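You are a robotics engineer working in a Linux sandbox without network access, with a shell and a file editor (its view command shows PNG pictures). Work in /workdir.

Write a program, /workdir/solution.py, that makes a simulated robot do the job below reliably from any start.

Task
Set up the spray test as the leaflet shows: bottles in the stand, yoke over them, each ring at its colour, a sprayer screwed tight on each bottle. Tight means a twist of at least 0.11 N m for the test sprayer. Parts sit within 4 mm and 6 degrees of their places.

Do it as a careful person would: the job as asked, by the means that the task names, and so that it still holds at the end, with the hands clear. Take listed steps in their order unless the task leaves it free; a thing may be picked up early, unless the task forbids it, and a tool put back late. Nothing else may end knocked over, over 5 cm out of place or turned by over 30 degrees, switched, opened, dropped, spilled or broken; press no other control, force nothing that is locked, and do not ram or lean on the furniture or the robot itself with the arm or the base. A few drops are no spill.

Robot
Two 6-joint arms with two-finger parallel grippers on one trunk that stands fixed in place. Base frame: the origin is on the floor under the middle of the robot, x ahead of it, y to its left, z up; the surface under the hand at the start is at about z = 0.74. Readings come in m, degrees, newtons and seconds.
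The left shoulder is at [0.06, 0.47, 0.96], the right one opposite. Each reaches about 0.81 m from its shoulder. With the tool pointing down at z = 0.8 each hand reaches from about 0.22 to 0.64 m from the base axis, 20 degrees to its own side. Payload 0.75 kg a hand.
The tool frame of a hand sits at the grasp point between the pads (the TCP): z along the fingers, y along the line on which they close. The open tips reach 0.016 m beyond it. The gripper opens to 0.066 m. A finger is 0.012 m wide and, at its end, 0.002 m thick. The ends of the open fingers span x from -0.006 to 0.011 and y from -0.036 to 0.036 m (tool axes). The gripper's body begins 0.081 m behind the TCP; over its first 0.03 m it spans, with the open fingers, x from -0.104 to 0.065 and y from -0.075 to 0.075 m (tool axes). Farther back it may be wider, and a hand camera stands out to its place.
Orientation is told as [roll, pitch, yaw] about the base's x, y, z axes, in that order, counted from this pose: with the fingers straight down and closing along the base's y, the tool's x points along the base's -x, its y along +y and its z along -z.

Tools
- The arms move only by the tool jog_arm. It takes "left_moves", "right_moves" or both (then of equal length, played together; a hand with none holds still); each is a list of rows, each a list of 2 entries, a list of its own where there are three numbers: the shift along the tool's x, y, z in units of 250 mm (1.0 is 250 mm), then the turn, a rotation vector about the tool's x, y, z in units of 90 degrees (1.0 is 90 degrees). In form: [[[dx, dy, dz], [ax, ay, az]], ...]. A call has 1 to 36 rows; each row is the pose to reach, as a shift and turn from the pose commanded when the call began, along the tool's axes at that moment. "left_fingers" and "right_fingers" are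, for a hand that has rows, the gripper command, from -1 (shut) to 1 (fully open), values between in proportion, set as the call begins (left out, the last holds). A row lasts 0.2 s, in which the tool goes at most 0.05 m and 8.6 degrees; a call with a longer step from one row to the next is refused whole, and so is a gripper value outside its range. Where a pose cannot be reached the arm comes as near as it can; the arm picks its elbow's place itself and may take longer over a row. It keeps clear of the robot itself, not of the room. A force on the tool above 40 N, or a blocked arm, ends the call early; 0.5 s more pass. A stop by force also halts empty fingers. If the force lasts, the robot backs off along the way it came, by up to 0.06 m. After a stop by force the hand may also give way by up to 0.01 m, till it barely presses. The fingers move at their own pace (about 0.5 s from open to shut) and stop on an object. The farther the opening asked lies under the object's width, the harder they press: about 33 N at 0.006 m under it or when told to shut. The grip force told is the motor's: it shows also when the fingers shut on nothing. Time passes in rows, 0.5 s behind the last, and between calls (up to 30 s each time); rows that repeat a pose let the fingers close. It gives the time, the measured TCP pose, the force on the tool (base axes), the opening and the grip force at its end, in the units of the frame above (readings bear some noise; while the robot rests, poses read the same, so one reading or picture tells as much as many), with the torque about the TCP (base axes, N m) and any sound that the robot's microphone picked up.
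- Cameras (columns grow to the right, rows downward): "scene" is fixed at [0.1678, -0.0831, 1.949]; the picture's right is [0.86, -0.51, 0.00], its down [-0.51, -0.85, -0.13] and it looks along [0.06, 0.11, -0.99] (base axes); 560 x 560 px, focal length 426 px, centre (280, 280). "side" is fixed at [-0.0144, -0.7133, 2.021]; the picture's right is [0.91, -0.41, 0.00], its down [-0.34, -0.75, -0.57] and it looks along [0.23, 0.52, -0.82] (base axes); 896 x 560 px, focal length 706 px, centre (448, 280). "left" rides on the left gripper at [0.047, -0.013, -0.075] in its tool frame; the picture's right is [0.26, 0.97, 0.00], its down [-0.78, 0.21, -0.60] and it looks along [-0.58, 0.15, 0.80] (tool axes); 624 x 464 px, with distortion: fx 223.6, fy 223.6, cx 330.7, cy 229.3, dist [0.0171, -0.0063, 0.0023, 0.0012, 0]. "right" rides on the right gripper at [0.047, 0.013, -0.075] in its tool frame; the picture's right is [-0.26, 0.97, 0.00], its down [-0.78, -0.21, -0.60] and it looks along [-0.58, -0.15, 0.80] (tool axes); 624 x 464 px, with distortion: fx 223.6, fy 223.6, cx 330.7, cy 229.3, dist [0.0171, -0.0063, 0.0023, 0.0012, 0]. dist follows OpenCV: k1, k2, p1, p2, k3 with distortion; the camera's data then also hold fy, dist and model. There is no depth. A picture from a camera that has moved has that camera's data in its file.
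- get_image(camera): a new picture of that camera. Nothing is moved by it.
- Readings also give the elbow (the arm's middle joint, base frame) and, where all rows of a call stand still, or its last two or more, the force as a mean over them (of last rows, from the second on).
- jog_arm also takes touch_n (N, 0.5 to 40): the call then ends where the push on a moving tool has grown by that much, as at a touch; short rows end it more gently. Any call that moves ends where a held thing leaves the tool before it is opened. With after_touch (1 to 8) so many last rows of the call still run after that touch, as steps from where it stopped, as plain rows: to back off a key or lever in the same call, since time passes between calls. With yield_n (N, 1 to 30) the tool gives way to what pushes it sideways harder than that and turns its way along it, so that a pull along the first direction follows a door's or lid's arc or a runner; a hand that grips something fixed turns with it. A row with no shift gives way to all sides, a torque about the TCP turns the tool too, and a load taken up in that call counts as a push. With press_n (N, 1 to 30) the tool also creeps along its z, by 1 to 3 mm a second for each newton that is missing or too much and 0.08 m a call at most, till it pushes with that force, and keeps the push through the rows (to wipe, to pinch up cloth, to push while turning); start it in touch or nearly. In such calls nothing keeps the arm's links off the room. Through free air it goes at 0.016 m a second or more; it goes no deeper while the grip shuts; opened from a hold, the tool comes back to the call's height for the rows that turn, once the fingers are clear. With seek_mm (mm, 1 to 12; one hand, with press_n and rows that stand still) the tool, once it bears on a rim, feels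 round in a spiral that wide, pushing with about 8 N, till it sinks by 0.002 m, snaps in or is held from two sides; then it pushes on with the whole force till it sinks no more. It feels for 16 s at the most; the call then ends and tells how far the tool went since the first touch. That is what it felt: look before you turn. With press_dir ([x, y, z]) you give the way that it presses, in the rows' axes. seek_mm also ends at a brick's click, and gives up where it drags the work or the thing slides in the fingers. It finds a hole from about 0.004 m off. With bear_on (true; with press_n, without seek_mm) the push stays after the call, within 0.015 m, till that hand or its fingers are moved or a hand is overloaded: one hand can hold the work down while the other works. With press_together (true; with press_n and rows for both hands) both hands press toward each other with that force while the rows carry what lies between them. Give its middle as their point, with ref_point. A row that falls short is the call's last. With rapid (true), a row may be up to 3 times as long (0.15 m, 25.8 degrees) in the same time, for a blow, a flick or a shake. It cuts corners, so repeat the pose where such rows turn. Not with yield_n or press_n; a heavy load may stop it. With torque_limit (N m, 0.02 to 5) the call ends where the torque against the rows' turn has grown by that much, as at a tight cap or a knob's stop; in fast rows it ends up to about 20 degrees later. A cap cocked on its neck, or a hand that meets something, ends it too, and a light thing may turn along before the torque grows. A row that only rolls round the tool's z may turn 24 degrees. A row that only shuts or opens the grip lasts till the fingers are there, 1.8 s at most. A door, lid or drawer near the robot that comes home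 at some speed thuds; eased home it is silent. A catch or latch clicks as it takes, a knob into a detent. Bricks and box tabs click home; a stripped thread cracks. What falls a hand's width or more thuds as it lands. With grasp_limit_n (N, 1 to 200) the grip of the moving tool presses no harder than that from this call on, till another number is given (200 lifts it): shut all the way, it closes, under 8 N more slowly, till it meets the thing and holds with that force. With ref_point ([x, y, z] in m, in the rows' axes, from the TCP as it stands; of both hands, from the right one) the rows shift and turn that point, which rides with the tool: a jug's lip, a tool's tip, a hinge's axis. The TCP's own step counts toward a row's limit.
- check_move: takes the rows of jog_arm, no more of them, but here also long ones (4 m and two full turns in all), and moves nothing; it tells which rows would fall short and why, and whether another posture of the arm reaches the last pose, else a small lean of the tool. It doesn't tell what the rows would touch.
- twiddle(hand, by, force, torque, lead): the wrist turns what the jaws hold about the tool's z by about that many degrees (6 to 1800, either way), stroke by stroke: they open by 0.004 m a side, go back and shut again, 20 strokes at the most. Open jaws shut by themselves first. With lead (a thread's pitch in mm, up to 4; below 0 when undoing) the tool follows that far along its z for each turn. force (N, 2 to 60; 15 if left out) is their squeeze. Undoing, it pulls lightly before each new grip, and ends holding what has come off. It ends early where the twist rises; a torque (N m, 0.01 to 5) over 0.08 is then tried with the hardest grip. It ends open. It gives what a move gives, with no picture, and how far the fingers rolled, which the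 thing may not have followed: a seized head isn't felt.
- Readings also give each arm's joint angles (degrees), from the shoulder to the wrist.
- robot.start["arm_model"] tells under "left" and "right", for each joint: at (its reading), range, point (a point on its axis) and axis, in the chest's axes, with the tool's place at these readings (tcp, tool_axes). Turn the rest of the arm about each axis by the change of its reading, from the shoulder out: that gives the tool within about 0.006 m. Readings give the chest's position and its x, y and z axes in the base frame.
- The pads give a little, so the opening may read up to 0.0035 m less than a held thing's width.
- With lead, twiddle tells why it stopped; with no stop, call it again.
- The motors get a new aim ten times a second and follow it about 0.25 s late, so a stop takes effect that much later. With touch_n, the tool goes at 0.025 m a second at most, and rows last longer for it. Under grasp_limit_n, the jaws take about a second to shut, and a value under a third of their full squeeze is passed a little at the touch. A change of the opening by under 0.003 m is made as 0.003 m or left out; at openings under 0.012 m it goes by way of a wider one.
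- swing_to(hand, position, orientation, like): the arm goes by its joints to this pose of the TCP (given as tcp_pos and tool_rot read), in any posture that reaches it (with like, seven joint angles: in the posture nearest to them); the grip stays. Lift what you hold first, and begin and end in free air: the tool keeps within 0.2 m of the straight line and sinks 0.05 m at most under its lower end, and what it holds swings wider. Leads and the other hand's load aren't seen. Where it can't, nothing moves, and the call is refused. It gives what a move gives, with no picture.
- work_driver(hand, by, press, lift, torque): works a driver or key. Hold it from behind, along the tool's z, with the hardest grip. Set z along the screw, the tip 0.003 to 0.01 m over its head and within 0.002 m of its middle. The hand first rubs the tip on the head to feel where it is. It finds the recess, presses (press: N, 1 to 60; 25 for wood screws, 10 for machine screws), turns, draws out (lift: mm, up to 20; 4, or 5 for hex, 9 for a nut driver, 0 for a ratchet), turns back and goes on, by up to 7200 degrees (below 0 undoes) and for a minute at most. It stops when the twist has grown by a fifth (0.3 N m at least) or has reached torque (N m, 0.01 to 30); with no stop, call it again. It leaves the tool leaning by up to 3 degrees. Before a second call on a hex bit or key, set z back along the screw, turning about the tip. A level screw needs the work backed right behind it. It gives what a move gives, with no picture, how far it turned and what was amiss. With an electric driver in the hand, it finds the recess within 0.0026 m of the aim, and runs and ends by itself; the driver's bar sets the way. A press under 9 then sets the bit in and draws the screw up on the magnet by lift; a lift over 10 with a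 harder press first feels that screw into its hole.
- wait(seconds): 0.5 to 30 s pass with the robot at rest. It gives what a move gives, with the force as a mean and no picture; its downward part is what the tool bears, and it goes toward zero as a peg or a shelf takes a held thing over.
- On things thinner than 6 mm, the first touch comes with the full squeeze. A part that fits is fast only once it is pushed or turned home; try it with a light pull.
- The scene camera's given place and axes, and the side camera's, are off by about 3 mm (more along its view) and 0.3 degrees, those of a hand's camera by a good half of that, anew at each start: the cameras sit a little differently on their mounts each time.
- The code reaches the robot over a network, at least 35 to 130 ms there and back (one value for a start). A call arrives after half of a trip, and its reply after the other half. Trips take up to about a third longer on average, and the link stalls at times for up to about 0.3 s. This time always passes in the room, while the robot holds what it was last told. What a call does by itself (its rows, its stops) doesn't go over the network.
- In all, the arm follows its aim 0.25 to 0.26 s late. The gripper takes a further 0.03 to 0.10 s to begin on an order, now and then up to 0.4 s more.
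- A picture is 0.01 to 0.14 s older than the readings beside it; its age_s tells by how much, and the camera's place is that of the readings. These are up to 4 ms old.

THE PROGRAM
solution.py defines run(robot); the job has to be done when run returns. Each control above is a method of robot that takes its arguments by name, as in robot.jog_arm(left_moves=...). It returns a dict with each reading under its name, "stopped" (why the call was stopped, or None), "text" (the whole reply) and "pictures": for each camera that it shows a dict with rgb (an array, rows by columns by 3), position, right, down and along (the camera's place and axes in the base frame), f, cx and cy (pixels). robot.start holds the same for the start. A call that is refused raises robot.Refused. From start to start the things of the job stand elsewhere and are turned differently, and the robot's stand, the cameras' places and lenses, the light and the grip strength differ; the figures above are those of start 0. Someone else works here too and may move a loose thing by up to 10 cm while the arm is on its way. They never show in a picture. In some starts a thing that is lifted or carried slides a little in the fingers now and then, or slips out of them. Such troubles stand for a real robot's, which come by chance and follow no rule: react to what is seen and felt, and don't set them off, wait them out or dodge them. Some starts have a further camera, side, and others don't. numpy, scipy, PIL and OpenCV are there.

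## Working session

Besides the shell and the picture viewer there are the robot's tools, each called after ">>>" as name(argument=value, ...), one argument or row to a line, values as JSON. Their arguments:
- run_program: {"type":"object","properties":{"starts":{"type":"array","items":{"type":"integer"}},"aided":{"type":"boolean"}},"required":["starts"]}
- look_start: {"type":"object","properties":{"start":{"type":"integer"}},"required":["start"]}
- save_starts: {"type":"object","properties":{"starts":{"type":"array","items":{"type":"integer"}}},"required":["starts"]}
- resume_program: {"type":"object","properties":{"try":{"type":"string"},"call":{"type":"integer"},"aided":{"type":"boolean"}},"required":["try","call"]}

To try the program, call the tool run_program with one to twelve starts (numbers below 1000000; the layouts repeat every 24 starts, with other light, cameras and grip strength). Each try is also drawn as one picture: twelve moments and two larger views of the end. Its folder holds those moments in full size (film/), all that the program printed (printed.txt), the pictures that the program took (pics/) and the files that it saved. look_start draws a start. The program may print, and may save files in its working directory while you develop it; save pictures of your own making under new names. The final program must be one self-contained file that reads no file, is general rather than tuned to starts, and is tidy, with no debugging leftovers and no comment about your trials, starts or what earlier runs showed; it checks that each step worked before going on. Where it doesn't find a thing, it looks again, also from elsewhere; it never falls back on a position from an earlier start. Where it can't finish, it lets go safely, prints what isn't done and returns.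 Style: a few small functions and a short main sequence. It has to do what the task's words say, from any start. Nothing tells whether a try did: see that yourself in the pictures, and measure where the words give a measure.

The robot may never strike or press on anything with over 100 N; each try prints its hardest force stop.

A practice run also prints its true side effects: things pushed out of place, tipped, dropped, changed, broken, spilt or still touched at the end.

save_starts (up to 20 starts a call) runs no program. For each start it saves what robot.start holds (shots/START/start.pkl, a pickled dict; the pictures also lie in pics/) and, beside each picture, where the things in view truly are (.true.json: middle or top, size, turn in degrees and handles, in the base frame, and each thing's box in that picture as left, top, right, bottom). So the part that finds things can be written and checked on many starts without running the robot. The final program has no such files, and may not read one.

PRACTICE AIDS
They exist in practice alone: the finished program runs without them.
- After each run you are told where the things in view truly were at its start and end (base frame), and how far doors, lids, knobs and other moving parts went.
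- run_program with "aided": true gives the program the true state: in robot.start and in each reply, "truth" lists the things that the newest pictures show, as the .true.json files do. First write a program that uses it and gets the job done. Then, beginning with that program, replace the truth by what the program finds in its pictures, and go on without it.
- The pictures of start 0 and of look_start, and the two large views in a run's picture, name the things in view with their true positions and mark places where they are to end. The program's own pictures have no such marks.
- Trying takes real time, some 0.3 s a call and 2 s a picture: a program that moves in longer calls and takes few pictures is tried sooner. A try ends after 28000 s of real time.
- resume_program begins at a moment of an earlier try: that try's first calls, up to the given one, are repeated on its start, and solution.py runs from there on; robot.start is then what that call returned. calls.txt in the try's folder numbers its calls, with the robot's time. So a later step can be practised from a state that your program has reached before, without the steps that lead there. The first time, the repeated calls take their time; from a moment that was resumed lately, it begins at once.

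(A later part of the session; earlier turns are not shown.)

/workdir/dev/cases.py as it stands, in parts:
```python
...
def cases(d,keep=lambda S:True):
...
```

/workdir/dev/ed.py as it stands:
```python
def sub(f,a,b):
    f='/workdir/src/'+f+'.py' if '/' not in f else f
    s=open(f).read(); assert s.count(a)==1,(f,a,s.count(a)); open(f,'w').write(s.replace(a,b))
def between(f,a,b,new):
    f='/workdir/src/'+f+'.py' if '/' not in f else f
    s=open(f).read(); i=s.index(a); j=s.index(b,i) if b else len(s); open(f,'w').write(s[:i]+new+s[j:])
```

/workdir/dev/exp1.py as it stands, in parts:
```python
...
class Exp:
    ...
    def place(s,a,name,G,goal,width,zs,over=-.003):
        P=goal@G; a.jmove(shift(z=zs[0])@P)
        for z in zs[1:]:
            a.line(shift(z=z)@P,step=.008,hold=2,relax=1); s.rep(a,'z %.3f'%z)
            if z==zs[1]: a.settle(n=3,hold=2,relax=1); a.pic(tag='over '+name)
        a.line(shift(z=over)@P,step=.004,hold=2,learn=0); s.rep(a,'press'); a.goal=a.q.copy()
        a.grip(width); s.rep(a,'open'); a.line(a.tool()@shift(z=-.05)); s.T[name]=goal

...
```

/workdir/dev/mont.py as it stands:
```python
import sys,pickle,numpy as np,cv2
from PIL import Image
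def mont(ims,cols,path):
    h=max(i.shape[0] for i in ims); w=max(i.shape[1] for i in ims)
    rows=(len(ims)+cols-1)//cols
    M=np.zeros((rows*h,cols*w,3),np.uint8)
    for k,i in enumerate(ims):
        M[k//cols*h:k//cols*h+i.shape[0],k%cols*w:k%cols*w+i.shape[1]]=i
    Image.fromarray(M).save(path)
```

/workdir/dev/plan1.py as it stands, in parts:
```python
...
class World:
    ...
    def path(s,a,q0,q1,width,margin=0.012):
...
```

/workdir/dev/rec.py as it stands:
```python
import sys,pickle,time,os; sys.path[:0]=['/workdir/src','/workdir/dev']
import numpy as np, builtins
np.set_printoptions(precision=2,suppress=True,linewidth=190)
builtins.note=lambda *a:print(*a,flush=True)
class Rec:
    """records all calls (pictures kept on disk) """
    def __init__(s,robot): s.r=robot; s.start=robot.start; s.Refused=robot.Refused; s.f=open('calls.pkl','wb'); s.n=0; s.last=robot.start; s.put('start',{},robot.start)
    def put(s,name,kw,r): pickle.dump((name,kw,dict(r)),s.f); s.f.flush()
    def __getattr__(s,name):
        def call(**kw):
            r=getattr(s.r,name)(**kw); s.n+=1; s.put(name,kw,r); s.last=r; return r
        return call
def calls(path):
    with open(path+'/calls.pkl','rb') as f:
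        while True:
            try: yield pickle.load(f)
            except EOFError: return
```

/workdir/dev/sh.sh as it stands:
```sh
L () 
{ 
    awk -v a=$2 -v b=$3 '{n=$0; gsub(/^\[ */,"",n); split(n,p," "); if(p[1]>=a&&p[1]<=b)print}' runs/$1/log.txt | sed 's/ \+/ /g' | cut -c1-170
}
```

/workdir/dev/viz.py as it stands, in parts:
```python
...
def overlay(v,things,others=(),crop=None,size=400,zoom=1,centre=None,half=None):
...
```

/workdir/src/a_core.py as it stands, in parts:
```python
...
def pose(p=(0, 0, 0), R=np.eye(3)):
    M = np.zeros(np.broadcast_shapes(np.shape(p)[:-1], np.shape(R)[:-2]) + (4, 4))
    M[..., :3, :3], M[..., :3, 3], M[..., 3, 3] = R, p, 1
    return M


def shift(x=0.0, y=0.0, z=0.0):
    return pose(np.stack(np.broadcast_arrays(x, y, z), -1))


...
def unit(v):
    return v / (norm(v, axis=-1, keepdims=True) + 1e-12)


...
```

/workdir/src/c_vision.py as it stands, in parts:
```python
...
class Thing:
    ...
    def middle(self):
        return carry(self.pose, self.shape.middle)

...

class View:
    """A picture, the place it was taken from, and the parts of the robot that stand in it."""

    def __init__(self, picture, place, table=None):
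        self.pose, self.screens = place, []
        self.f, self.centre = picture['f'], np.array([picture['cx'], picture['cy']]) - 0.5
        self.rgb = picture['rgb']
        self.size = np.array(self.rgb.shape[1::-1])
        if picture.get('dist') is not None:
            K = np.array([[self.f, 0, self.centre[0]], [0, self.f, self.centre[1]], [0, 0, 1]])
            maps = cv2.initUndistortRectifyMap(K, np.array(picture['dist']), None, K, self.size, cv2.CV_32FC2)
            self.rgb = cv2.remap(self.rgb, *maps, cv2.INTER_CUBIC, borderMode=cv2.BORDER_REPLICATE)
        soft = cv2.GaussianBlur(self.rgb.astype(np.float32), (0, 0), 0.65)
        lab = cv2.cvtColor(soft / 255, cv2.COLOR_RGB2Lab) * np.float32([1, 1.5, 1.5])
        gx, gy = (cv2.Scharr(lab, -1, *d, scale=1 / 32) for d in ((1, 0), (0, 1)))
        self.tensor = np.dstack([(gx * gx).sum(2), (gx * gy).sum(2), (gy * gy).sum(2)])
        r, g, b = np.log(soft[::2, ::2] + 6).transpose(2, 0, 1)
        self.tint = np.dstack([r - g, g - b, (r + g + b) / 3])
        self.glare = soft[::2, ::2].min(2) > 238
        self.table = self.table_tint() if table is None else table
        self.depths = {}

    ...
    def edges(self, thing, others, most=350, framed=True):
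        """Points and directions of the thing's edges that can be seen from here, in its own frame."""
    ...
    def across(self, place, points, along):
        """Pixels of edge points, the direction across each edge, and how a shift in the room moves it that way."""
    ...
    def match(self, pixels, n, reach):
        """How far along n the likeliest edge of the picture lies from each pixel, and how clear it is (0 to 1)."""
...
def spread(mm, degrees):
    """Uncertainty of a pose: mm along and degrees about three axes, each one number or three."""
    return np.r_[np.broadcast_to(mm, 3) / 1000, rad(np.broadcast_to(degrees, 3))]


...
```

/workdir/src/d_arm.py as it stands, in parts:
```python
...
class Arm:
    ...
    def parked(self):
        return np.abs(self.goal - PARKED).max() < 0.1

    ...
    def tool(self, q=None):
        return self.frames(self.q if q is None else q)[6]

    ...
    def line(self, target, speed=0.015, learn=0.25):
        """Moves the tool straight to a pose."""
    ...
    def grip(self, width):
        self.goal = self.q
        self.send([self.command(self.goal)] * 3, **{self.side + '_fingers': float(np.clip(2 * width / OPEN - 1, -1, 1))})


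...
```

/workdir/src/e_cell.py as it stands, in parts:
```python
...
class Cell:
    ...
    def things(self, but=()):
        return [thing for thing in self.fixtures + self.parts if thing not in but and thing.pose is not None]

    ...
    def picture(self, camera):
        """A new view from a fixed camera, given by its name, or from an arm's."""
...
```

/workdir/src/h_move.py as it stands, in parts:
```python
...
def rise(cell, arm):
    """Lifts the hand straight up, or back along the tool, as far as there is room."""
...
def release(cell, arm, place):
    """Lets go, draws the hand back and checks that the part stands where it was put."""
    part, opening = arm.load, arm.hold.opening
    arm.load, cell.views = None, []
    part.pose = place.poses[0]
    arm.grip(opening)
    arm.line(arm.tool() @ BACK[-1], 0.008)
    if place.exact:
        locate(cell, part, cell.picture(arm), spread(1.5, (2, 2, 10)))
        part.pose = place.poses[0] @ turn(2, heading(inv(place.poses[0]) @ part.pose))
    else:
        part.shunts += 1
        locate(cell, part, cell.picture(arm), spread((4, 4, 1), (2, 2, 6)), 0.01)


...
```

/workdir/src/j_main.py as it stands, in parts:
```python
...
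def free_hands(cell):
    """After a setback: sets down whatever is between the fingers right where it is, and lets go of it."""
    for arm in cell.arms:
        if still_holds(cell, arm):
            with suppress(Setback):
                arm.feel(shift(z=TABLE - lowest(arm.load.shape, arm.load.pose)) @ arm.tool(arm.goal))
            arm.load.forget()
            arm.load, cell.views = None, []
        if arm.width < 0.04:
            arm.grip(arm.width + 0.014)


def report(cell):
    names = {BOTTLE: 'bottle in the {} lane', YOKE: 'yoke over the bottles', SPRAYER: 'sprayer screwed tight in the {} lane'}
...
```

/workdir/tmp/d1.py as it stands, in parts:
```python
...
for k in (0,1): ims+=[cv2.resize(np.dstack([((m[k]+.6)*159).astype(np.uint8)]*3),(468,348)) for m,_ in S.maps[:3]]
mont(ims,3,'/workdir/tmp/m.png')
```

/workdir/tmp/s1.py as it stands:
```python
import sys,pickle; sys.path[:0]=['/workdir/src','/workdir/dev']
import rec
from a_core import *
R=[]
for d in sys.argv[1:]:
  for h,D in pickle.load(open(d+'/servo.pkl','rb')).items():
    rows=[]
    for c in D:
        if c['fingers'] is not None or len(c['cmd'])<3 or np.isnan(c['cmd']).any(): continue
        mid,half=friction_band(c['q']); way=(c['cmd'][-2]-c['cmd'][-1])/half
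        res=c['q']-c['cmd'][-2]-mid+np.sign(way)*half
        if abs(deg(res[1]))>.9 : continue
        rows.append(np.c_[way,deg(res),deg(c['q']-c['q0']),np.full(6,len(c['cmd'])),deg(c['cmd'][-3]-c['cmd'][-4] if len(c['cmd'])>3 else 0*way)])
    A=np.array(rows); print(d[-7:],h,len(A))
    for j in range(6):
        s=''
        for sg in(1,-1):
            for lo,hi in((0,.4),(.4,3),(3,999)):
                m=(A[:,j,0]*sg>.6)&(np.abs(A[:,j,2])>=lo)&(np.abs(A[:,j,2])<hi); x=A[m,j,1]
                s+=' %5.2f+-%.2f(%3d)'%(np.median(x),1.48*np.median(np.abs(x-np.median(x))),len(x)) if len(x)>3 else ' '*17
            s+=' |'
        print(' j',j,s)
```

```bash
cd /workdir; cat > tmp/e6.py <<'E'
from ed import *
sub('h_move',"""    arm.line(arm.tool() @ BACK[-1], 0.008)
    if place.exact:""","""    try:
        arm.line(arm.tool() @ BACK[-1], 0.008)
    except Setback:
        rise(cell, arm)
    if place.exact:""")
sub('j_main',"""            arm.grip(arm.width + 0.014)
""","""            arm.grip(arm.width + 0.014)
        if not arm.parked():
            rise(cell, arm)
""")
sub('j_main','and lets go of it."""','lets go of it and lifts the hands."""')
E
PYTHONPATH=dev python tmp/e6.py; source dev/sh.sh; L 028_start28 172 215 | cut -c1-140; L 028_start28 478 512 | grep -v feel | cut -c1-140
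```

```text
[ 174 369] locate blue ring share 0.77 count 148 [ 0.94 -1.68 -2.16] [-0.6 -0.51 -0.12]
[ 176 374] feel miss [-0.32 0.4 -0.31] [-0.16 0.07 0.05] force [-0.3 -0.5 -0.8]
[ 177 376] feel miss [ 0.42 -0.06 0.9 ] [ 0.04 -0.12 -0.12] force [-0.8 1.9 0.1]
[ 178 377] shut 35.6 lift 0.02
[ 180 379] inspect blue ring share 0.73 count 138 width 35.6 slid [-1.09 1.9 0.22 -1.83 -0.89 -1.07]
[ 180 379] deliver goal cost 1.1 [0.49 0.13 0.84]
[ 184 389] inspect blue ring share 0.78 count 137 width 35.6 slid [-0.91 0.02 1.34 0.76 -0.2 -0.97]
[ 184 389] drift share 0.62 count 16 [-0.61 -0.19 -0.18]
[ 184 389] drift yoke share 0.93 count 100 [-0.01 -0.21 -0.3 ]
[ 184 389] drift bottle share 0.87 count 39 [ 0.28 -0.27 0.24]
[ 184 389] offset [-0.05 -0.41 -0.06] to mend [-1.61 -1.41 0.06] [ 0.64 0.91 -0.15]
[ 186 393] feel miss [1.27 0.92 4.97] [ 0.05 -0.59 -0.1 ] force [0.9 0.4 3.1]
[ 187 395] feel miss [ 2.91 -0.72 16.65] [-0.01 -1.44 -0.38] force [-3.1 1.7 11.8]
[ 187 395] peck 0 short 16.6
[ 189 399] feel miss [ 2.2 -0.07 8.22] [-0.05 -0.9 -0.31] force [-1.6 0.2 6.4]
[ 190 399] inspect blue ring share 0.80 count 127 width 35.6 slid [-0.6 -0.23 0.82 0.65 -0.17 0.29]
[ 190 399] lowered 0 [ 4.45 -0.09 20.27] [-0.18 -1.26 -0.93]
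[ 192 401] inspect blue ring share 0.81 count 138 width 35.6 slid [-0.45 -0.1 1.03 0.04 -0.93 0.98]
[ 192 401] drift share 0.62 count 16 [-0.68 -0.17 -0.15]
[ 192 401] drift yoke share 0.93 count 101 [-0.1 -0.22 -0.38]
[ 192 401] drift bottle share 0.91 count 45 [ 0.15 -0.75 0.17]
[ 192 401] offset [-0.21 -0.81 0.04] to mend [-5.88 -0.52 -0.8 ] [-0.81 1.71 1.76]
[ 194 405] feel miss [1.44 0.15 4.43] [-0.06 -0.58 0.05] force [0. 0.9 3. ]
[ 195 407] feel miss [ 2.84 -0.76 16.87] [-0.09 -1.53 -0.32] force [-3.6 1.2 11.6]
[ 195 407] peck 0 short 16.9
[ 197 411] feel miss [ 2.01 -0.16 7.97] [-0.1 -0.74 -0.05] force [ 0.6 -1.5 6.2]
[ 198 411] inspect blue ring share 0.79 count 126 width 35.6 slid [ 0.13 -0.09 -0.07 0.27 0.12 -0.43]
[ 198 411] lowered 0 [ 3.01 -1.32 20.44] [-0.51 -0.98 0.14]
[ 200 413] inspect blue ring share 0.79 count 138 width 35.6 slid [-0.44 -0.17 0.88 -0.05 -1.02 0.8 ]
[ 200 413] drift share 0.62 count 16 [-0.74 -0.21 -0.18]
[ 200 413] drift yoke share 0.93 count 102 [-0.18 -0.19 -0.42]
[ 200 413] drift bottle share 0.92 count 38 [ 0.12 -0.55 0.06]
[ 200 413] offset [-0.21 -0.59 -0.13] to mend [-4.23 0.9 0.16] [-0.45 1.39 0.5 ]
[ 202 417] feel miss [0.93 0.52 4.97] [-0.01 -0.43 -0.08] force [ 1.2 -0.8 2.1]
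[ 203 419] feel miss [ 2.03 -0.7 14.25] [-0.13 -1.15 -0.28] force [-2.7 1.2 9.3]
[ 203 419] peck 0 short 14.3
[ 205 422] feel miss [0.4 0.85 0.14] [0.18 0.03 0.17] force [-1.1 0.8 -0.8]
[ 206 424] feel miss [1.36 0.2 4.96] [-0.08 -0.43 -0.09] force [ 3.3 -2.7 0.6]
[ 207 424] inspect blue ring share 0.87 count 97 width 35.6 slid [ 3.67 -0.39 -3.18 -0.38 -13.17 0.42]
[ 207 424] lowered 0 [ 2.31 -0.62 8.97] [ 9.72 -9.24 -0.24]
[ 210 428] locate blue ring share 0.80 count 96 [ 0.84 0.6 -0.03] [ 0.86 -0.47 0.83]
[ 210 428] === move red ring red left grip 0 cost 1.7 tilt 20/20 [ 0.29 -0.07 0.75] [0.49 0.02 0.84]
[ 213 438] locate red ring share 0.73 count 150 [ 1.08 -0.95 -2.05] [ 0.08 -0.38 -0.1 ]
[ 215 442] feel miss [-0.87 0.72 -0.92] [0.16 0.12 0.11] force [ 0. -0.3 -0.7]
[ 482 1005] lowered 0 [ 1.87 1.88 21.12] [ 0.25 -0.54 0.29]
[ 483 1005] inspect sprayer share 0.69 count 163 width 31.0 slid [-0.21 0.23 0.45 1.51 -0.02 0.78]
[ 483 1005] drift share 0.42 count 12 [-0.04 0.2 -0.5 ]
[ 483 1005] drift yoke share 0.89 count 254 [1.34 0.45 0.2 ]
[ 483 1005] drift bottle share 0.84 count 63 [0.99 0.46 0.25]
[ 483 1005] drift green ring share 0.91 count 92 [1.93 0.31 0.21]
[ 483 1005] offset [1.43 0.36 0.2 ] to mend [-0.87 -1.72 -4.9 ] [-0.11 0.27 1.38]
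[ 485 1009] peck 0 short 17.8
[ 487 1013] peck 1 short 19.2
[ 489 1016] peck 2 short 19.0
[ 492 1019] inspect sprayer share 0.64 count 162 width 31.0 slid [-0.13 -0.43 0.07 0.63 0.11 0.6 ]
[ 492 1019] lowered 1 [ 2.32 0.16 19.45] [ 0.17 -0.15 -0.62]
[ 493 1019] inspect sprayer share 0.66 count 162 width 31.0 slid [-0.25 0.12 -0.08 -0.07 0.02 0.05]
[ 493 1019] drift share 0.50 count 14 [ 0.14 -0.05 0.04]
[ 493 1019] drift yoke share 0.90 count 244 [1.51 0.12 0.03]
[ 493 1019] drift bottle share 0.86 count 66 [ 1.28 0.17 -0.6 ]
[ 493 1019] drift green ring share 0.85 count 92 [ 2.38 -0.44 0.09]
[ 493 1019] offset [ 1.93 -0.08 -0.15] to mend [-0.39 -0.33 -3.88] [-0.23 0.11 0.58]
[ 495 1025] peck 0 short 5.3
[ 497 1028] peck 1 short 5.3
[ 499 1031] peck 2 short 5.9
[ 502 1035] inspect sprayer share 0.66 count 151 width 31.0 slid [-0.2 -0.23 0.02 0.01 0.04 0.1 ]
[ 502 1035] lowered 1 [ 2.78 -0.52 5.43] [ 0.22 -0.38 0.06]
[ 504 1038] inspect sprayer share 0.64 count 155 width 31.0 slid [-0.01 -0.31 0.29 0.28 0.05 0.32]
[ 504 1038] drift share 0.58 count 12 [ 0.06 0.29 -0.73]
[ 504 1038] drift yoke share 0.84 count 242 [ 0.85 0.79 -0.09]
[ 504 1038] drift bottle share 0.80 count 69 [1.14 0.84 0.31]
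[ 504 1038] drift green ring share 0.78 count 83 [2.03 0.35 0.22]
[ 504 1038] offset [0.76 0.45 0.11] to mend [-2.01 1.29 4.58] [0.12 0.25 0.15]
[ 506 1042] peck 0 short 5.4
[ 509 1045] inspect sprayer share 0.70 count 151 width 31.0 slid [-0.08 -0.14 0.09 -0.15 0.09 0.21]
[ 509 1045] lowered 1 [2.48 0.99 4.38] [ 0.14 -0.37 0.18]
[ 512 1050] locate sprayer share 0.69 count 245 [ 0.98 -1.14 0.04] [-1.32 0.81 -2.47]
[ 512 1050] crank left tilt 0 yaw 96 idle 6 steps 109
```

```bash
cd /workdir; export OMP_NUM_THREADS=1 OPENBLAS_NUM_THREADS=1; (python dev/again.py runs/028_start28 | tail -1; python dev/again.py runs/028_start45 | tail -1) & (python dev/again.py runs/028_start41 | tail -1; python dev/again.py runs/028_start46 | tail -1); wait; for r in runs/02[78]_*; do echo $r $(grep -E "locate .* ring" $r/log.txt | sed 's/.*\] *\[/[/;' | wc -l) $(grep -B1 -E "locate .* ring" $r/log.txt | grep -A1 "=== move" | grep locate | sed -E 's/.*count [0-9]+ |.*share [0-9.]+ [0-9.]+ //; s/\] \[.*/]/; s/ +/ /g'); done; sed -n 1,40p dev/viz.py
```

```text
runs/028_start28 replayed 636
runs/028_start41 replayed 821
runs/028_start45 replayed 723
runs/028_start46 replayed 678
runs/027_start26 8 [ 0.13 2.86 -0.91] [ 0.09 -0.26 -1.13] [ 0.78 -0.07 -0.69] [-0.96 0.42 -1.54]
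runs/027_start38 10 [-0.13 0.06 -0.66] [-1.22 -0.3 0.29] [-0.51 0.04 -1.31] [-0.13 -0.55 -1.15] [-0.55 0.45 -0.91]
runs/027_start42 10 [ 0.95 0.71 -0.17] [-0.3 -0.15 -0.7 ] [ 1.14 0.64 -0.4 ] [-0.72 1.84 0.12] [-1.77 -0.7 -0.91]
runs/027_start44 8 [ 0.89 -1.82 -0.61] [ 0.83 -0.06 -1.08] [-1.09 -0.71 -0.49] [ 0.02 0.09 -0.91]
runs/028_start28 8 [ 0.94 -1.68 -2.16] [ 1.08 -0.95 -2.05] [ 0.34 1.63 -1.75] [-0.61 -1.98 -1.48]
runs/028_start41 12 [ 0.57 0.48 -1. ] [ 0.94 -0.48 -0.18] [ 0.7 -0.74 -0.54] [ 0.7 -0.47 -1. ] [ 0.97 -0.36 -0.02] [-0.18 -2.16 -1.46]
runs/028_start45 10 [-1.03 0.3 -1.4 ] [-0. 0.37 -0.76] [-0.45 -0.33 -1.78] [-0.8 2.17 -1.03] [-0.88 0.41 -1.38]
runs/028_start46 10 [ 0.56 -0.19 -1.3 ] [-0.63 -1.93 -0.59] [ 0.54 2.73 -1.2 ] [ 0.11 -1.69 -1.59] [ 0.34 -1.02 -1.82]
import sys,pickle; sys.path[:0]=['/workdir/src','/workdir/dev']
from c_vision import *
from mont import mont
np.set_printoptions(precision=2,suppress=True,linewidth=170)
def overlay(v,things,others=(),crop=None,size=400,zoom=1,centre=None,half=None):
    P=[]
    for t in things:
        e=v.edges(t,[o for o in [*things,*others] if o is not t],2000)
        if len(e[0]):
            px,n,_=v.across(t.pose,*e); m,c=v.match(px,n,1); P+=[(p,(c_>.2)&(abs(m_)<.9)) for p,m_,c_ in zip(px,m,c)]
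    if centre is not None:
        l=v.local(np.array([centre])); c=v.pixels(l)[0]; h=half*v.f/max(l[0,2],.05); zoom=size/(2*h); o=c-h; sz=(size,size)
    elif crop is None and P:
        A=np.array([p for p,_ in P]); c=(A.min(0)+A.max(0))/2; h=(A.max(0)-A.min(0)).max()/2+8; zoom=size/(2*h); o=c-h; sz=(size,size)
    else: o=np.zeros(2); sz=tuple(int(x*zoom) for x in v.size)
    im=cv2.warpAffine(v.rgb,np.array([[zoom,0,-o[0]*zoom],[0,zoom,-o[1]*zoom]],float),sz,flags=cv2.INTER_CUBIC)
    for p,ok in P: cv2.circle(im,tuple(((p-o)*zoom*16).astype(int).tolist()),12 if zoom>1.5 else 6,(0,255,0) if ok else (255,0,0),-1,cv2.LINE_AA,4)
    return im
def label(im,text):
    cv2.putText(im,str(text),(3,14),0,.45,(0,0,0),3); cv2.putText(im,str(text),(3,14),0,.45,(255,255,0),1); return im
```

```bash
cd /workdir; cat > tmp/r1.py <<'E'
import sys; sys.path[:0]=['/workdir/dev']
from cases import *
np.set_printoptions(precision=2,suppress=True,linewidth=200)
ims=[]
for run in sys.argv[1:]:
  acc={}
  for S,cell,arm,part in cases(run,lambda S:S['kind']=='locate' and 'ring' in S['name']):
    if part.middle()[2]>.76: continue
    view=cell.picture(arm); others=cell.things([part]); t=Thing('',part.shape,shift(*part.pose[:2,3],TABLE))
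    Fit(t,[view],others,spread((3,3,.02),(.02,.02,1)),None,(5,4,3,2,1.5,1.5))
    p,al=view.edges(t,others); px,n,lever=view.across(t.pose,p,al); m,c=view.match(px,n,1.5)
    radial=unit(p*[1,1,0]); g=(lever*radial).sum(1); out=np.hypot(*p[:,:2].T)>.0165; top=p[:,2]>.009; bot=p[:,2]<.001
    far=(radial@(t.pose[:3,3]-view.pose[:3,3]))>0
    for nm,k in dict(outTopFar=out&top&far,outTopNear=out&top&~far,outBot=out&bot,inTopFar=~out&top&far,inTopNear=~out&top&~far,inBot=~out&bot).items():
        k=k&(c>.2)&(np.abs(m)<2.5); acc.setdefault(nm,[]).extend((m*np.sign(g))[k])
    if run.endswith('28'): ims.append(overlay(view,[t],others,size=450))
  print(run,{k:'%.2f(%d)'%(np.median(v),len(v)) for k,v in acc.items()})
  if run.endswith('28'): mont(ims[:3],3,'/workdir/tmp/m.png')
E
export OMP_NUM_THREADS=1 OPENBLAS_NUM_THREADS=1; python tmp/r1.py 028_start28 028_start41 028_start45 028_start46 027_start26 027_start38 027_start42 027_start44
```

```text
028_start28 {'outTopFar': '-0.56(96)', 'outTopNear': '0.31(102)', 'outBot': '-0.89(69)', 'inTopFar': '-1.69(95)', 'inTopNear': '-0.88(102)', 'inBot': '0.37(85)'}
028_start41 {'outTopFar': '-0.08(192)', 'outTopNear': '0.45(206)', 'outBot': '-0.69(126)', 'inTopFar': '-1.16(192)', 'inTopNear': '-0.84(208)', 'inBot': '0.09(179)'}
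028_start45 {'outTopFar': '-0.27(144)', 'outTopNear': '0.35(156)', 'outBot': '-0.50(122)', 'inTopFar': '-1.22(145)', 'inTopNear': '-0.55(155)', 'inBot': '0.13(129)'}
028_start46 {'outTopFar': '-0.36(129)', 'outTopNear': '0.44(149)', 'outBot': '-0.66(113)', 'inTopFar': '-1.44(139)', 'inTopNear': '-0.67(142)', 'inBot': '0.47(116)'}
027_start26 {'outTopFar': '-0.39(96)', 'outTopNear': '0.20(90)', 'outBot': '-0.59(49)', 'inTopFar': '-1.37(96)', 'inTopNear': '-0.78(101)', 'inBot': '0.30(85)'}
027_start38 {'outTopFar': '-0.24(144)', 'outTopNear': '0.80(154)', 'outBot': '-0.63(100)', 'inTopFar': '-1.76(143)', 'inTopNear': '-0.87(154)', 'inBot': '0.24(140)'}
027_start42 {'outTopFar': '0.00(144)', 'outTopNear': '0.51(156)', 'outBot': '-0.20(119)', 'inTopFar': '-0.97(144)', 'inTopNear': '-0.50(156)', 'inBot': '0.23(126)'}
027_start44 {'outTopFar': '-0.17(96)', 'outTopNear': '0.40(102)', 'outBot': '-0.43(79)', 'inTopFar': '-1.22(96)', 'inTopNear': '-0.57(102)', 'inBot': '0.34(85)'}
```

View /workdir/tmp/m.png

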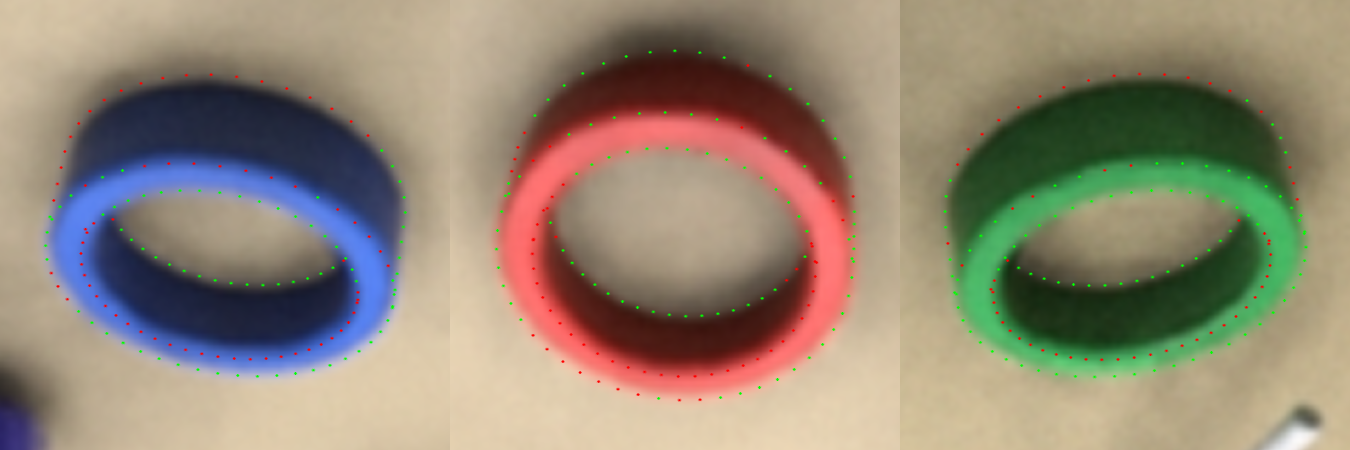

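```bash
cd /workdir; cp -r src tmp/src_028b; cat > tmp/e7.py <<'E'
from ed import *
sub('c_vision',"""        lab = cv2.cvtColor(soft / 255, cv2.COLOR_RGB2Lab) * np.float32([1, 1.5, 1.5])
        gx, gy = (cv2.Scharr(lab, -1, *d, scale=1 / 32) for d in ((1, 0), (0, 1)))
""","""        gx, gy = gradients(self.rgb)
""")
sub('c_vision',"class View:","""import os
GAMMA, WIDE = float(os.environ.get('G', 2.2)), float(os.environ.get('W', 3))
def gradients(rgb):
    \"\"\"Changes of lightness and colour along both axes. They are taken in linear light, where blur does not shift an edge.\"\"\"
    light = cv2.GaussianBlur(cv2.cvtColor((rgb / np.float32(255)) ** GAMMA, cv2.COLOR_RGB2XYZ), (0, 0), 0.65)
    gain = (cv2.GaussianBlur(light, (0, 0), WIDE) + 0.008 ** (GAMMA / 2.2)) ** (0.733 / GAMMA - 1) * 0.733 / GAMMA
    to_lab = np.float32([[0, 116, 0], [763, -750, 0], [0, 300, -292]])
    return (cv2.transform(cv2.Scharr(light, -1, *d, scale=1 / 32) * gain, to_lab) for d in ((1, 0), (0, 1)))


class View:""")
E
PYTHONPATH=dev python tmp/e7.py; export OMP_NUM_THREADS=1 OPENBLAS_NUM_THREADS=1; for g in 2.2 1.6; do (G=$g python tmp/r1.py 028_start28 028_start41 028_start46 027_start38 027_start42  > tmp/g$g.txt 2>&1) & done; wait; cat tmp/g2.2.txt tmp/g1.6.txt
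```

```text
028_start28 {'outTopFar': '-0.50(96)', 'outTopNear': '0.06(102)', 'outBot': '-0.70(70)', 'inTopFar': '-1.24(96)', 'inTopNear': '-0.62(102)', 'inBot': '0.16(78)'}
028_start41 {'outTopFar': '-0.15(192)', 'outTopNear': '0.11(207)', 'outBot': '-0.48(123)', 'inTopFar': '-0.49(192)', 'inTopNear': '-0.58(208)', 'inBot': '-0.11(185)'}
028_start46 {'outTopFar': '-0.33(127)', 'outTopNear': '0.02(150)', 'outBot': '-0.37(118)', 'inTopFar': '-0.79(141)', 'inTopNear': '-0.50(145)', 'inBot': '0.05(104)'}
027_start38 {'outTopFar': '-0.14(144)', 'outTopNear': '0.41(154)', 'outBot': '-0.68(94)', 'inTopFar': '-0.91(143)', 'inTopNear': '-0.67(154)', 'inBot': '0.00(142)'}
027_start42 {'outTopFar': '-0.05(144)', 'outTopNear': '0.14(156)', 'outBot': '-0.02(122)', 'inTopFar': '-0.28(144)', 'inTopNear': '-0.21(156)', 'inBot': '0.04(126)'}
028_start28 {'outTopFar': '-0.54(96)', 'outTopNear': '0.15(102)', 'outBot': '-0.83(70)', 'inTopFar': '-1.46(96)', 'inTopNear': '-0.73(102)', 'inBot': '0.32(81)'}
028_start41 {'outTopFar': '-0.12(192)', 'outTopNear': '0.20(207)', 'outBot': '-0.69(115)', 'inTopFar': '-0.73(192)', 'inTopNear': '-0.74(208)', 'inBot': '-0.02(179)'}
028_start46 {'outTopFar': '-0.37(128)', 'outTopNear': '0.15(150)', 'outBot': '-0.53(118)', 'inTopFar': '-1.10(140)', 'inTopNear': '-0.59(145)', 'inBot': '0.30(114)'}
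027_start38 {'outTopFar': '-0.19(144)', 'outTopNear': '0.50(154)', 'outBot': '-0.73(93)', 'inTopFar': '-1.15(144)', 'inTopNear': '-0.77(154)', 'inBot': '0.19(136)'}
027_start42 {'outTopFar': '-0.05(144)', 'outTopNear': '0.26(156)', 'outBot': '-0.15(119)', 'inTopFar': '-0.56(144)', 'inTopNear': '-0.33(156)', 'inBot': '0.20(125)'}
```

```bash
cd /workdir; export OMP_NUM_THREADS=1 OPENBLAS_NUM_THREADS=1; for w in 6 15; do (W=$w python tmp/r1.py 028_start28 028_start41 028_start46 027_start38 027_start42  > tmp/w$w.txt 2>&1) & done; wait; cat tmp/w6.txt tmp/w15.txt
cat > tmp/r2.py <<'E'
import sys; sys.path[:0]=['/workdir/dev']
from cases import *
np.set_printoptions(precision=2,suppress=True,linewidth=200); acc={}
for run in sys.argv[1:]:
  for S,cell,arm,part in cases(run):
    if S['after'] is None: continue
    view=cell.picture(arm); others=cell.things([part]); tool=arm.tool()
    sq=np.clip(1-(arm.hold.width-arm.width)/0.044,0.9,1) if part.shape is BOTTLE and S['kind']=='inspect' else 1
    E=tool@np.diag([1,sq,1,1])@inv(tool)@S['after']; t=Thing('',part.shape,E)
    f=Fit(t,[view],others,spread(3,4),tool,(3,2,1.5,1.5))
    if f.count>70: acc.setdefault((S['name'].split()[-1],S['kind'],'low' if part.middle()[2]<.8 and S['kind']=='locate' else ''),[]).append((f.share,(t.middle()-part.middle())[2]*1000))
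for k in sorted(acc): a=np.array(acc[k]); print(k,len(a),'share %.3f p10 %.2f'%(a[:,0].mean(),np.percentile(a[:,0],10)),'dz %.2f sd %.2f'%(np.median(a[:,1]),a[:,1].std()))
E
(G=1 W=0.3 python tmp/r2.py 028_start28 028_start41 028_start46 027_start38 > tmp/a.txt;  G=2.2 W=3 python tmp/r2.py 028_start28 028_start41 028_start46 027_start38 > tmp/c.txt) &  G=2.2 W=6 python tmp/r2.py 028_start28 028_start41 028_start46 027_start38 > tmp/b.txt; G=2.2 W=15 python tmp/r2.py 028_start28 028_start41 028_start46 027_start38 > tmp/d.txt; wait; paste <(cat tmp/a.txt) <(cut -d')' -f2 tmp/c.txt) <(cut -d')' -f2 tmp/b.txt) <(cut -d')' -f2 tmp/d.txt)
```

```text
028_start28 {'outTopFar': '-0.52(96)', 'outTopNear': '-0.17(102)', 'outBot': '-0.49(70)', 'inTopFar': '-1.04(96)', 'inTopNear': '-0.43(102)', 'inBot': '-0.11(77)'}
028_start41 {'outTopFar': '-0.24(192)', 'outTopNear': '-0.13(207)', 'outBot': '-0.15(113)', 'inTopFar': '-0.24(192)', 'inTopNear': '-0.29(208)', 'inBot': '-0.38(185)'}
028_start46 {'outTopFar': '-0.27(129)', 'outTopNear': '-0.22(151)', 'outBot': '-0.21(117)', 'inTopFar': '-0.59(142)', 'inTopNear': '-0.22(145)', 'inBot': '-0.07(98)'}
027_start38 {'outTopFar': '-0.15(144)', 'outTopNear': '0.14(154)', 'outBot': '-0.61(86)', 'inTopFar': '-0.48(144)', 'inTopNear': '-0.37(154)', 'inBot': '-0.18(140)'}
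027_start42 {'outTopFar': '-0.07(144)', 'outTopNear': '-0.09(156)', 'outBot': '0.09(120)', 'inTopFar': '-0.04(144)', 'inTopNear': '-0.05(156)', 'inBot': '-0.06(124)'}
028_start28 {'outTopFar': '-0.42(96)', 'outTopNear': '-0.38(102)', 'outBot': '-0.40(72)', 'inTopFar': '-0.89(96)', 'inTopNear': '-0.33(102)', 'inBot': '-0.19(78)'}
028_start41 {'outTopFar': '-0.29(192)', 'outTopNear': '-0.35(208)', 'outBot': '-0.07(112)', 'inTopFar': '-0.12(192)', 'inTopNear': '-0.09(208)', 'inBot': '-0.42(172)'}
028_start46 {'outTopFar': '-0.24(128)', 'outTopNear': '-0.47(153)', 'outBot': '-0.07(113)', 'inTopFar': '-0.47(142)', 'inTopNear': '-0.11(145)', 'inBot': '-0.25(98)'}
027_start38 {'outTopFar': '-0.15(144)', 'outTopNear': '-0.08(154)', 'outBot': '-0.60(79)', 'inTopFar': '-0.33(144)', 'inTopNear': '-0.19(154)', 'inBot': '-0.24(135)'}
027_start42 {'outTopFar': '-0.09(144)', 'outTopNear': '-0.33(156)', 'outBot': '0.19(117)', 'inTopFar': '0.07(144)', 'inTopNear': '0.09(156)', 'inBot': '-0.20(120)'}
('bottle', 'inspect', '') 48 share 0.915 p10 0.86 dz 0.07 sd 0.79	 48 share 0.911 p10 0.85 dz 0.10 sd 0.76	 48 share 0.907 p10 0.85 dz 0.13 sd 0.75	 48 share 0.897 p10 0.83 dz 0.16 sd 0.74
('bottle', 'locate', '') 16 share 0.897 p10 0.85 dz -0.28 sd 0.32	 16 share 0.909 p10 0.86 dz -0.18 sd 0.27	 16 share 0.910 p10 0.85 dz -0.21 sd 0.27	 16 share 0.906 p10 0.85 dz -0.18 sd 0.27
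('bottle', 'locate', 'low') 16 share 0.851 p10 0.79 dz -0.27 sd 0.50	 16 share 0.862 p10 0.79 dz -0.34 sd 0.55	 16 share 0.862 p10 0.80 dz -0.42 sd 0.60	 16 share 0.853 p10 0.79 dz -0.50 sd 0.64
('ring', 'inspect', '') 66 share 0.865 p10 0.77 dz 0.08 sd 0.83	 66 share 0.916 p10 0.87 dz 0.47 sd 0.70	 66 share 0.922 p10 0.88 dz 0.54 sd 0.71	 66 share 0.916 p10 0.87 dz 0.61 sd 0.74
('ring', 'locate', '') 16 share 0.844 p10 0.79 dz 0.14 sd 0.75	 16 share 0.924 p10 0.89 dz -0.28 sd 0.46	 16 share 0.910 p10 0.87 dz -0.65 sd 0.35	 16 share 0.908 p10 0.87 dz -0.73 sd 0.34
('ring', 'locate', 'low') 24 share 0.751 p10 0.60 dz -2.05 sd 1.05	 24 share 0.892 p10 0.83 dz -1.73 sd 0.77	 24 share 0.902 p10 0.85 dz -1.50 sd 0.74	 24 share 0.878 p10 0.81 dz -1.43 sd 0.71
('sprayer', 'inspect', '') 83 share 0.788 p10 0.67 dz 0.24 sd 1.63	 85 share 0.771 p10 0.65 dz 0.10 sd 1.92	 85 share 0.757 p10 0.62 dz 0.08 sd 2.20	 85 share 0.739 p10 0.60 dz 0.08 sd 2.29
('sprayer', 'locate', '') 19 share 0.725 p10 0.63 dz 0.54 sd 0.60	 19 share 0.734 p10 0.68 dz 0.55 sd 0.49	 19 share 0.724 p10 0.67 dz 0.52 sd 0.45	 19 share 0.716 p10 0.66 dz 0.52 sd 0.43
('sprayer', 'locate', 'low') 39 share 0.807 p10 0.70 dz -0.51 sd 0.85	 39 share 0.788 p10 0.67 dz -0.71 sd 0.75	 39 share 0.770 p10 0.64 dz -0.66 sd 0.78	 39 share 0.752 p10 0.61 dz -0.69 sd 0.81
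('yoke', 'inspect', '') 14 share 0.939 p10 0.89 dz 0.02 sd 1.07	 14 share 0.925 p10 0.87 dz 0.04 sd 1.06	 14 share 0.910 p10 0.84 dz 0.05 sd 1.05	 14 share 0.897 p10 0.80 dz 0.06 sd 1.05
('yoke', 'locate', '') 3 share 0.908 p10 0.89 dz -0.07 sd 0.17	 3 share 0.898 p10 0.88 dz 0.00 sd 0.14	 3 share 0.881 p10 0.86 dz 0.05 sd 0.14	 3 share 0.859 p10 0.83 dz 0.07 sd 0.14
('yoke', 'locate', 'low') 4 share 0.957 p10 0.93 dz 0.41 sd 0.22	 4 share 0.956 p10 0.93 dz 0.56 sd 0.24	 4 share 0.951 p10 0.92 dz 0.62 sd 0.25	 4 share 0.948 p10 0.93 dz 0.67 sd 0.25
```

```bash
cd /workdir; cat dev/shapefit.py; ls tmp/s1.py tmp/s2.py; cat tmp/s2.py | head -50
```

```text
from viz import *
belief=lambda s:np.diag(1/spread(s[:3],s[3:])**2)
def shapefit(build,P,groups,sig=2.0,vsig=(.5,.15),gprior=None,reaches=(4,3,3,2,2,1.5,1.5,1,1),step=.003):
    """build(P)->(solids,lines,spots); groups: [(views,thing,others)]"""
    keys=list(P); P0=dict(P); P=dict(P); nv=sum(len(g[0]) for g in groups); n=len(keys)+6*len(groups)+6*nv
    def verts(P):
        so,li,sp=build(P); return np.concatenate([r.reshape(-1,3) for r,_ in so]+list(li)+[r for r,_ in sp])/1000
    V0=[v.pose.copy() for g in groups for v in g[0]]; G0=[g[1].pose.copy() for g in groups]
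    for reach in reaches:
        sh=Shape(*build(P),step=step); W=verts(P); dW=np.array([verts({**P,k:P[k]+.01})-W for k in keys])/.01
        H=np.zeros((n,n)); b=np.zeros(n); o=len(keys)+6*len(groups); iv=0; good=[]
        for ig,(views,t,others) in enumerate(groups):
            t.shape=sh
            for v in views:
                e=v.edges(t,others,600); idx=np.r_[np.arange(len(keys)),len(keys)+6*ig+np.arange(6),o+6*iv+np.arange(6)]
                if len(e[0])>8:
                    d=W[None]-e[0][:,None]; s=(d*e[1][:,None]).sum(2); off=norm(d-s[...,None]*e[1][:,None],axis=2)>2e-6
                    i=np.where(off|(s<0),9,s).argmin(1); j=np.where(off|(s>0),9,-s).argmin(1); r=np.arange(len(i)); w=(s[r,i]/(s[r,i]-s[r,j]+1e-12))[None,:,None]
                    dP=(dW[:,i]*(1-w)+dW[:,j]*w)@t.pose[:3,:3].T
                    J,m,c=v.pull(t.pose,e,reach); X_=carry(t.pose,e[0])
                    A=np.c_[np.einsum('knd,nd->nk',dP,J[:,:3]),J,-J[:,:3],-np.cross(X_-v.pose[:3,3],J[:,:3])]
                    wt=c/4/(1+(m/reach)**2)**2; H[np.ix_(idx,idx)]+=A.T*wt@A; b[idx]+=A.T@(wt*m); good+=list((c>.2)&(abs(m)<.9))
                k=o+6*iv; B=belief([vsig[0]]*3+[vsig[1]]*3); H[k:k+6,k:k+6]+=B; b[k:k+6]-=B@gap(V0[iv],v.pose); iv+=1
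            k=len(keys)+6*ig; B=gprior if gprior is not None else FREE; H[k:k+6,k:k+6]+=B; b[k:k+6]-=B@gap(G0[ig],t.pose)
        for k,key in enumerate(keys): H[k,k]+=1/sig**2; b[k]-=(P[key]-P0[key])/sig**2
        x=np.linalg.solve(H,b)*1.2; iv=0
        for k,key in enumerate(keys): P[key]+=x[k]
        for ig,(views,t,others) in enumerate(groups):
            t.pose=nudge(t.pose,x[len(keys)+6*ig:][:6])
            for v in views: v.pose=nudge(v.pose,x[o+6*iv:][:6]); iv+=1
    sd=np.sqrt(np.diag(np.linalg.inv(H)))
    print('good %.2f'%np.mean(good),' '.join('%s=%.2f%s'%(k,P[k],'?' if s>.4 else '') for k,s in zip(keys,sd)))
    D=np.array([gap(a,v.pose) for a,v in zip(V0,[v for g in groups for v in g[0]])]); print('view corr mm',D[:,:3].std(0)*1e3,'deg',deg(D[:,3:].std(0)))
    for g in groups: print('  ',g[1].pose[:3,3]*1000,'%.2f %.2f'%(deg(heading(g[1].pose)),deg(lean(g[1].pose))))
    return P
tmp/s1.py
tmp/s2.py
import sys,pickle; sys.path[:0]=['/workdir/src','/workdir/dev']
import rec,cv2
from a_core import *
img=np.full((6*170,1500,3),255,np.uint8)
D=pickle.load(open('runs/025_start6/servo.pkl','rb'))['left']; rows=[]
for c in D:
    if c['fingers'] is not None or len(c['cmd'])<3 or np.isnan(c['cmd']).any(): continue
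    mid,half=friction_band(c['q']); way=(c['cmd'][-2]-c['cmd'][-1])/half
    res=c['q']-c['cmd'][-2]-mid+np.sign(way)*half
    if abs(deg(res[1]))>.9 : continue
    rows.append(np.c_[way,deg(res),deg(c['q']),deg(c['q']-c['q0'])])
A=np.array(rows)
for j in range(6):
    s=''
    for sg in(1,-1):
        B=A[(A[:,j,0]*sg>.6)&(A[:,j,3]*sg>.1),j]; dq=np.abs(B[:,None,2]-B[:,2]); dr=np.abs(B[:,None,1]-B[:,1]); iu=np.triu(np.ones_like(dq),1)>0
        for lo,hi in((0,.1),(.1,.25),(.25,.5),(.5,1),(1,2),(2,5),(5,99)):
            m=iu&(dq>=lo)&(dq<hi); s+=' %.2f'%(1.05*np.median(dr[m])) if m.sum()>3 else '   - '
        s+=' |'
        c0=np.median(A[:,j,2])
        for b in B: cv2.circle(img,(int(750+(b[2]-c0)*60),int(j*170+85-b[1]*100)),2,(255,0,0) if sg>0 else(0,0,255),-1)
    cv2.line(img,(0,j*170+85),(1500,j*170+85),(180,180,180)); print(j,s)
cv2.imwrite('tmp/m.png',img)
```

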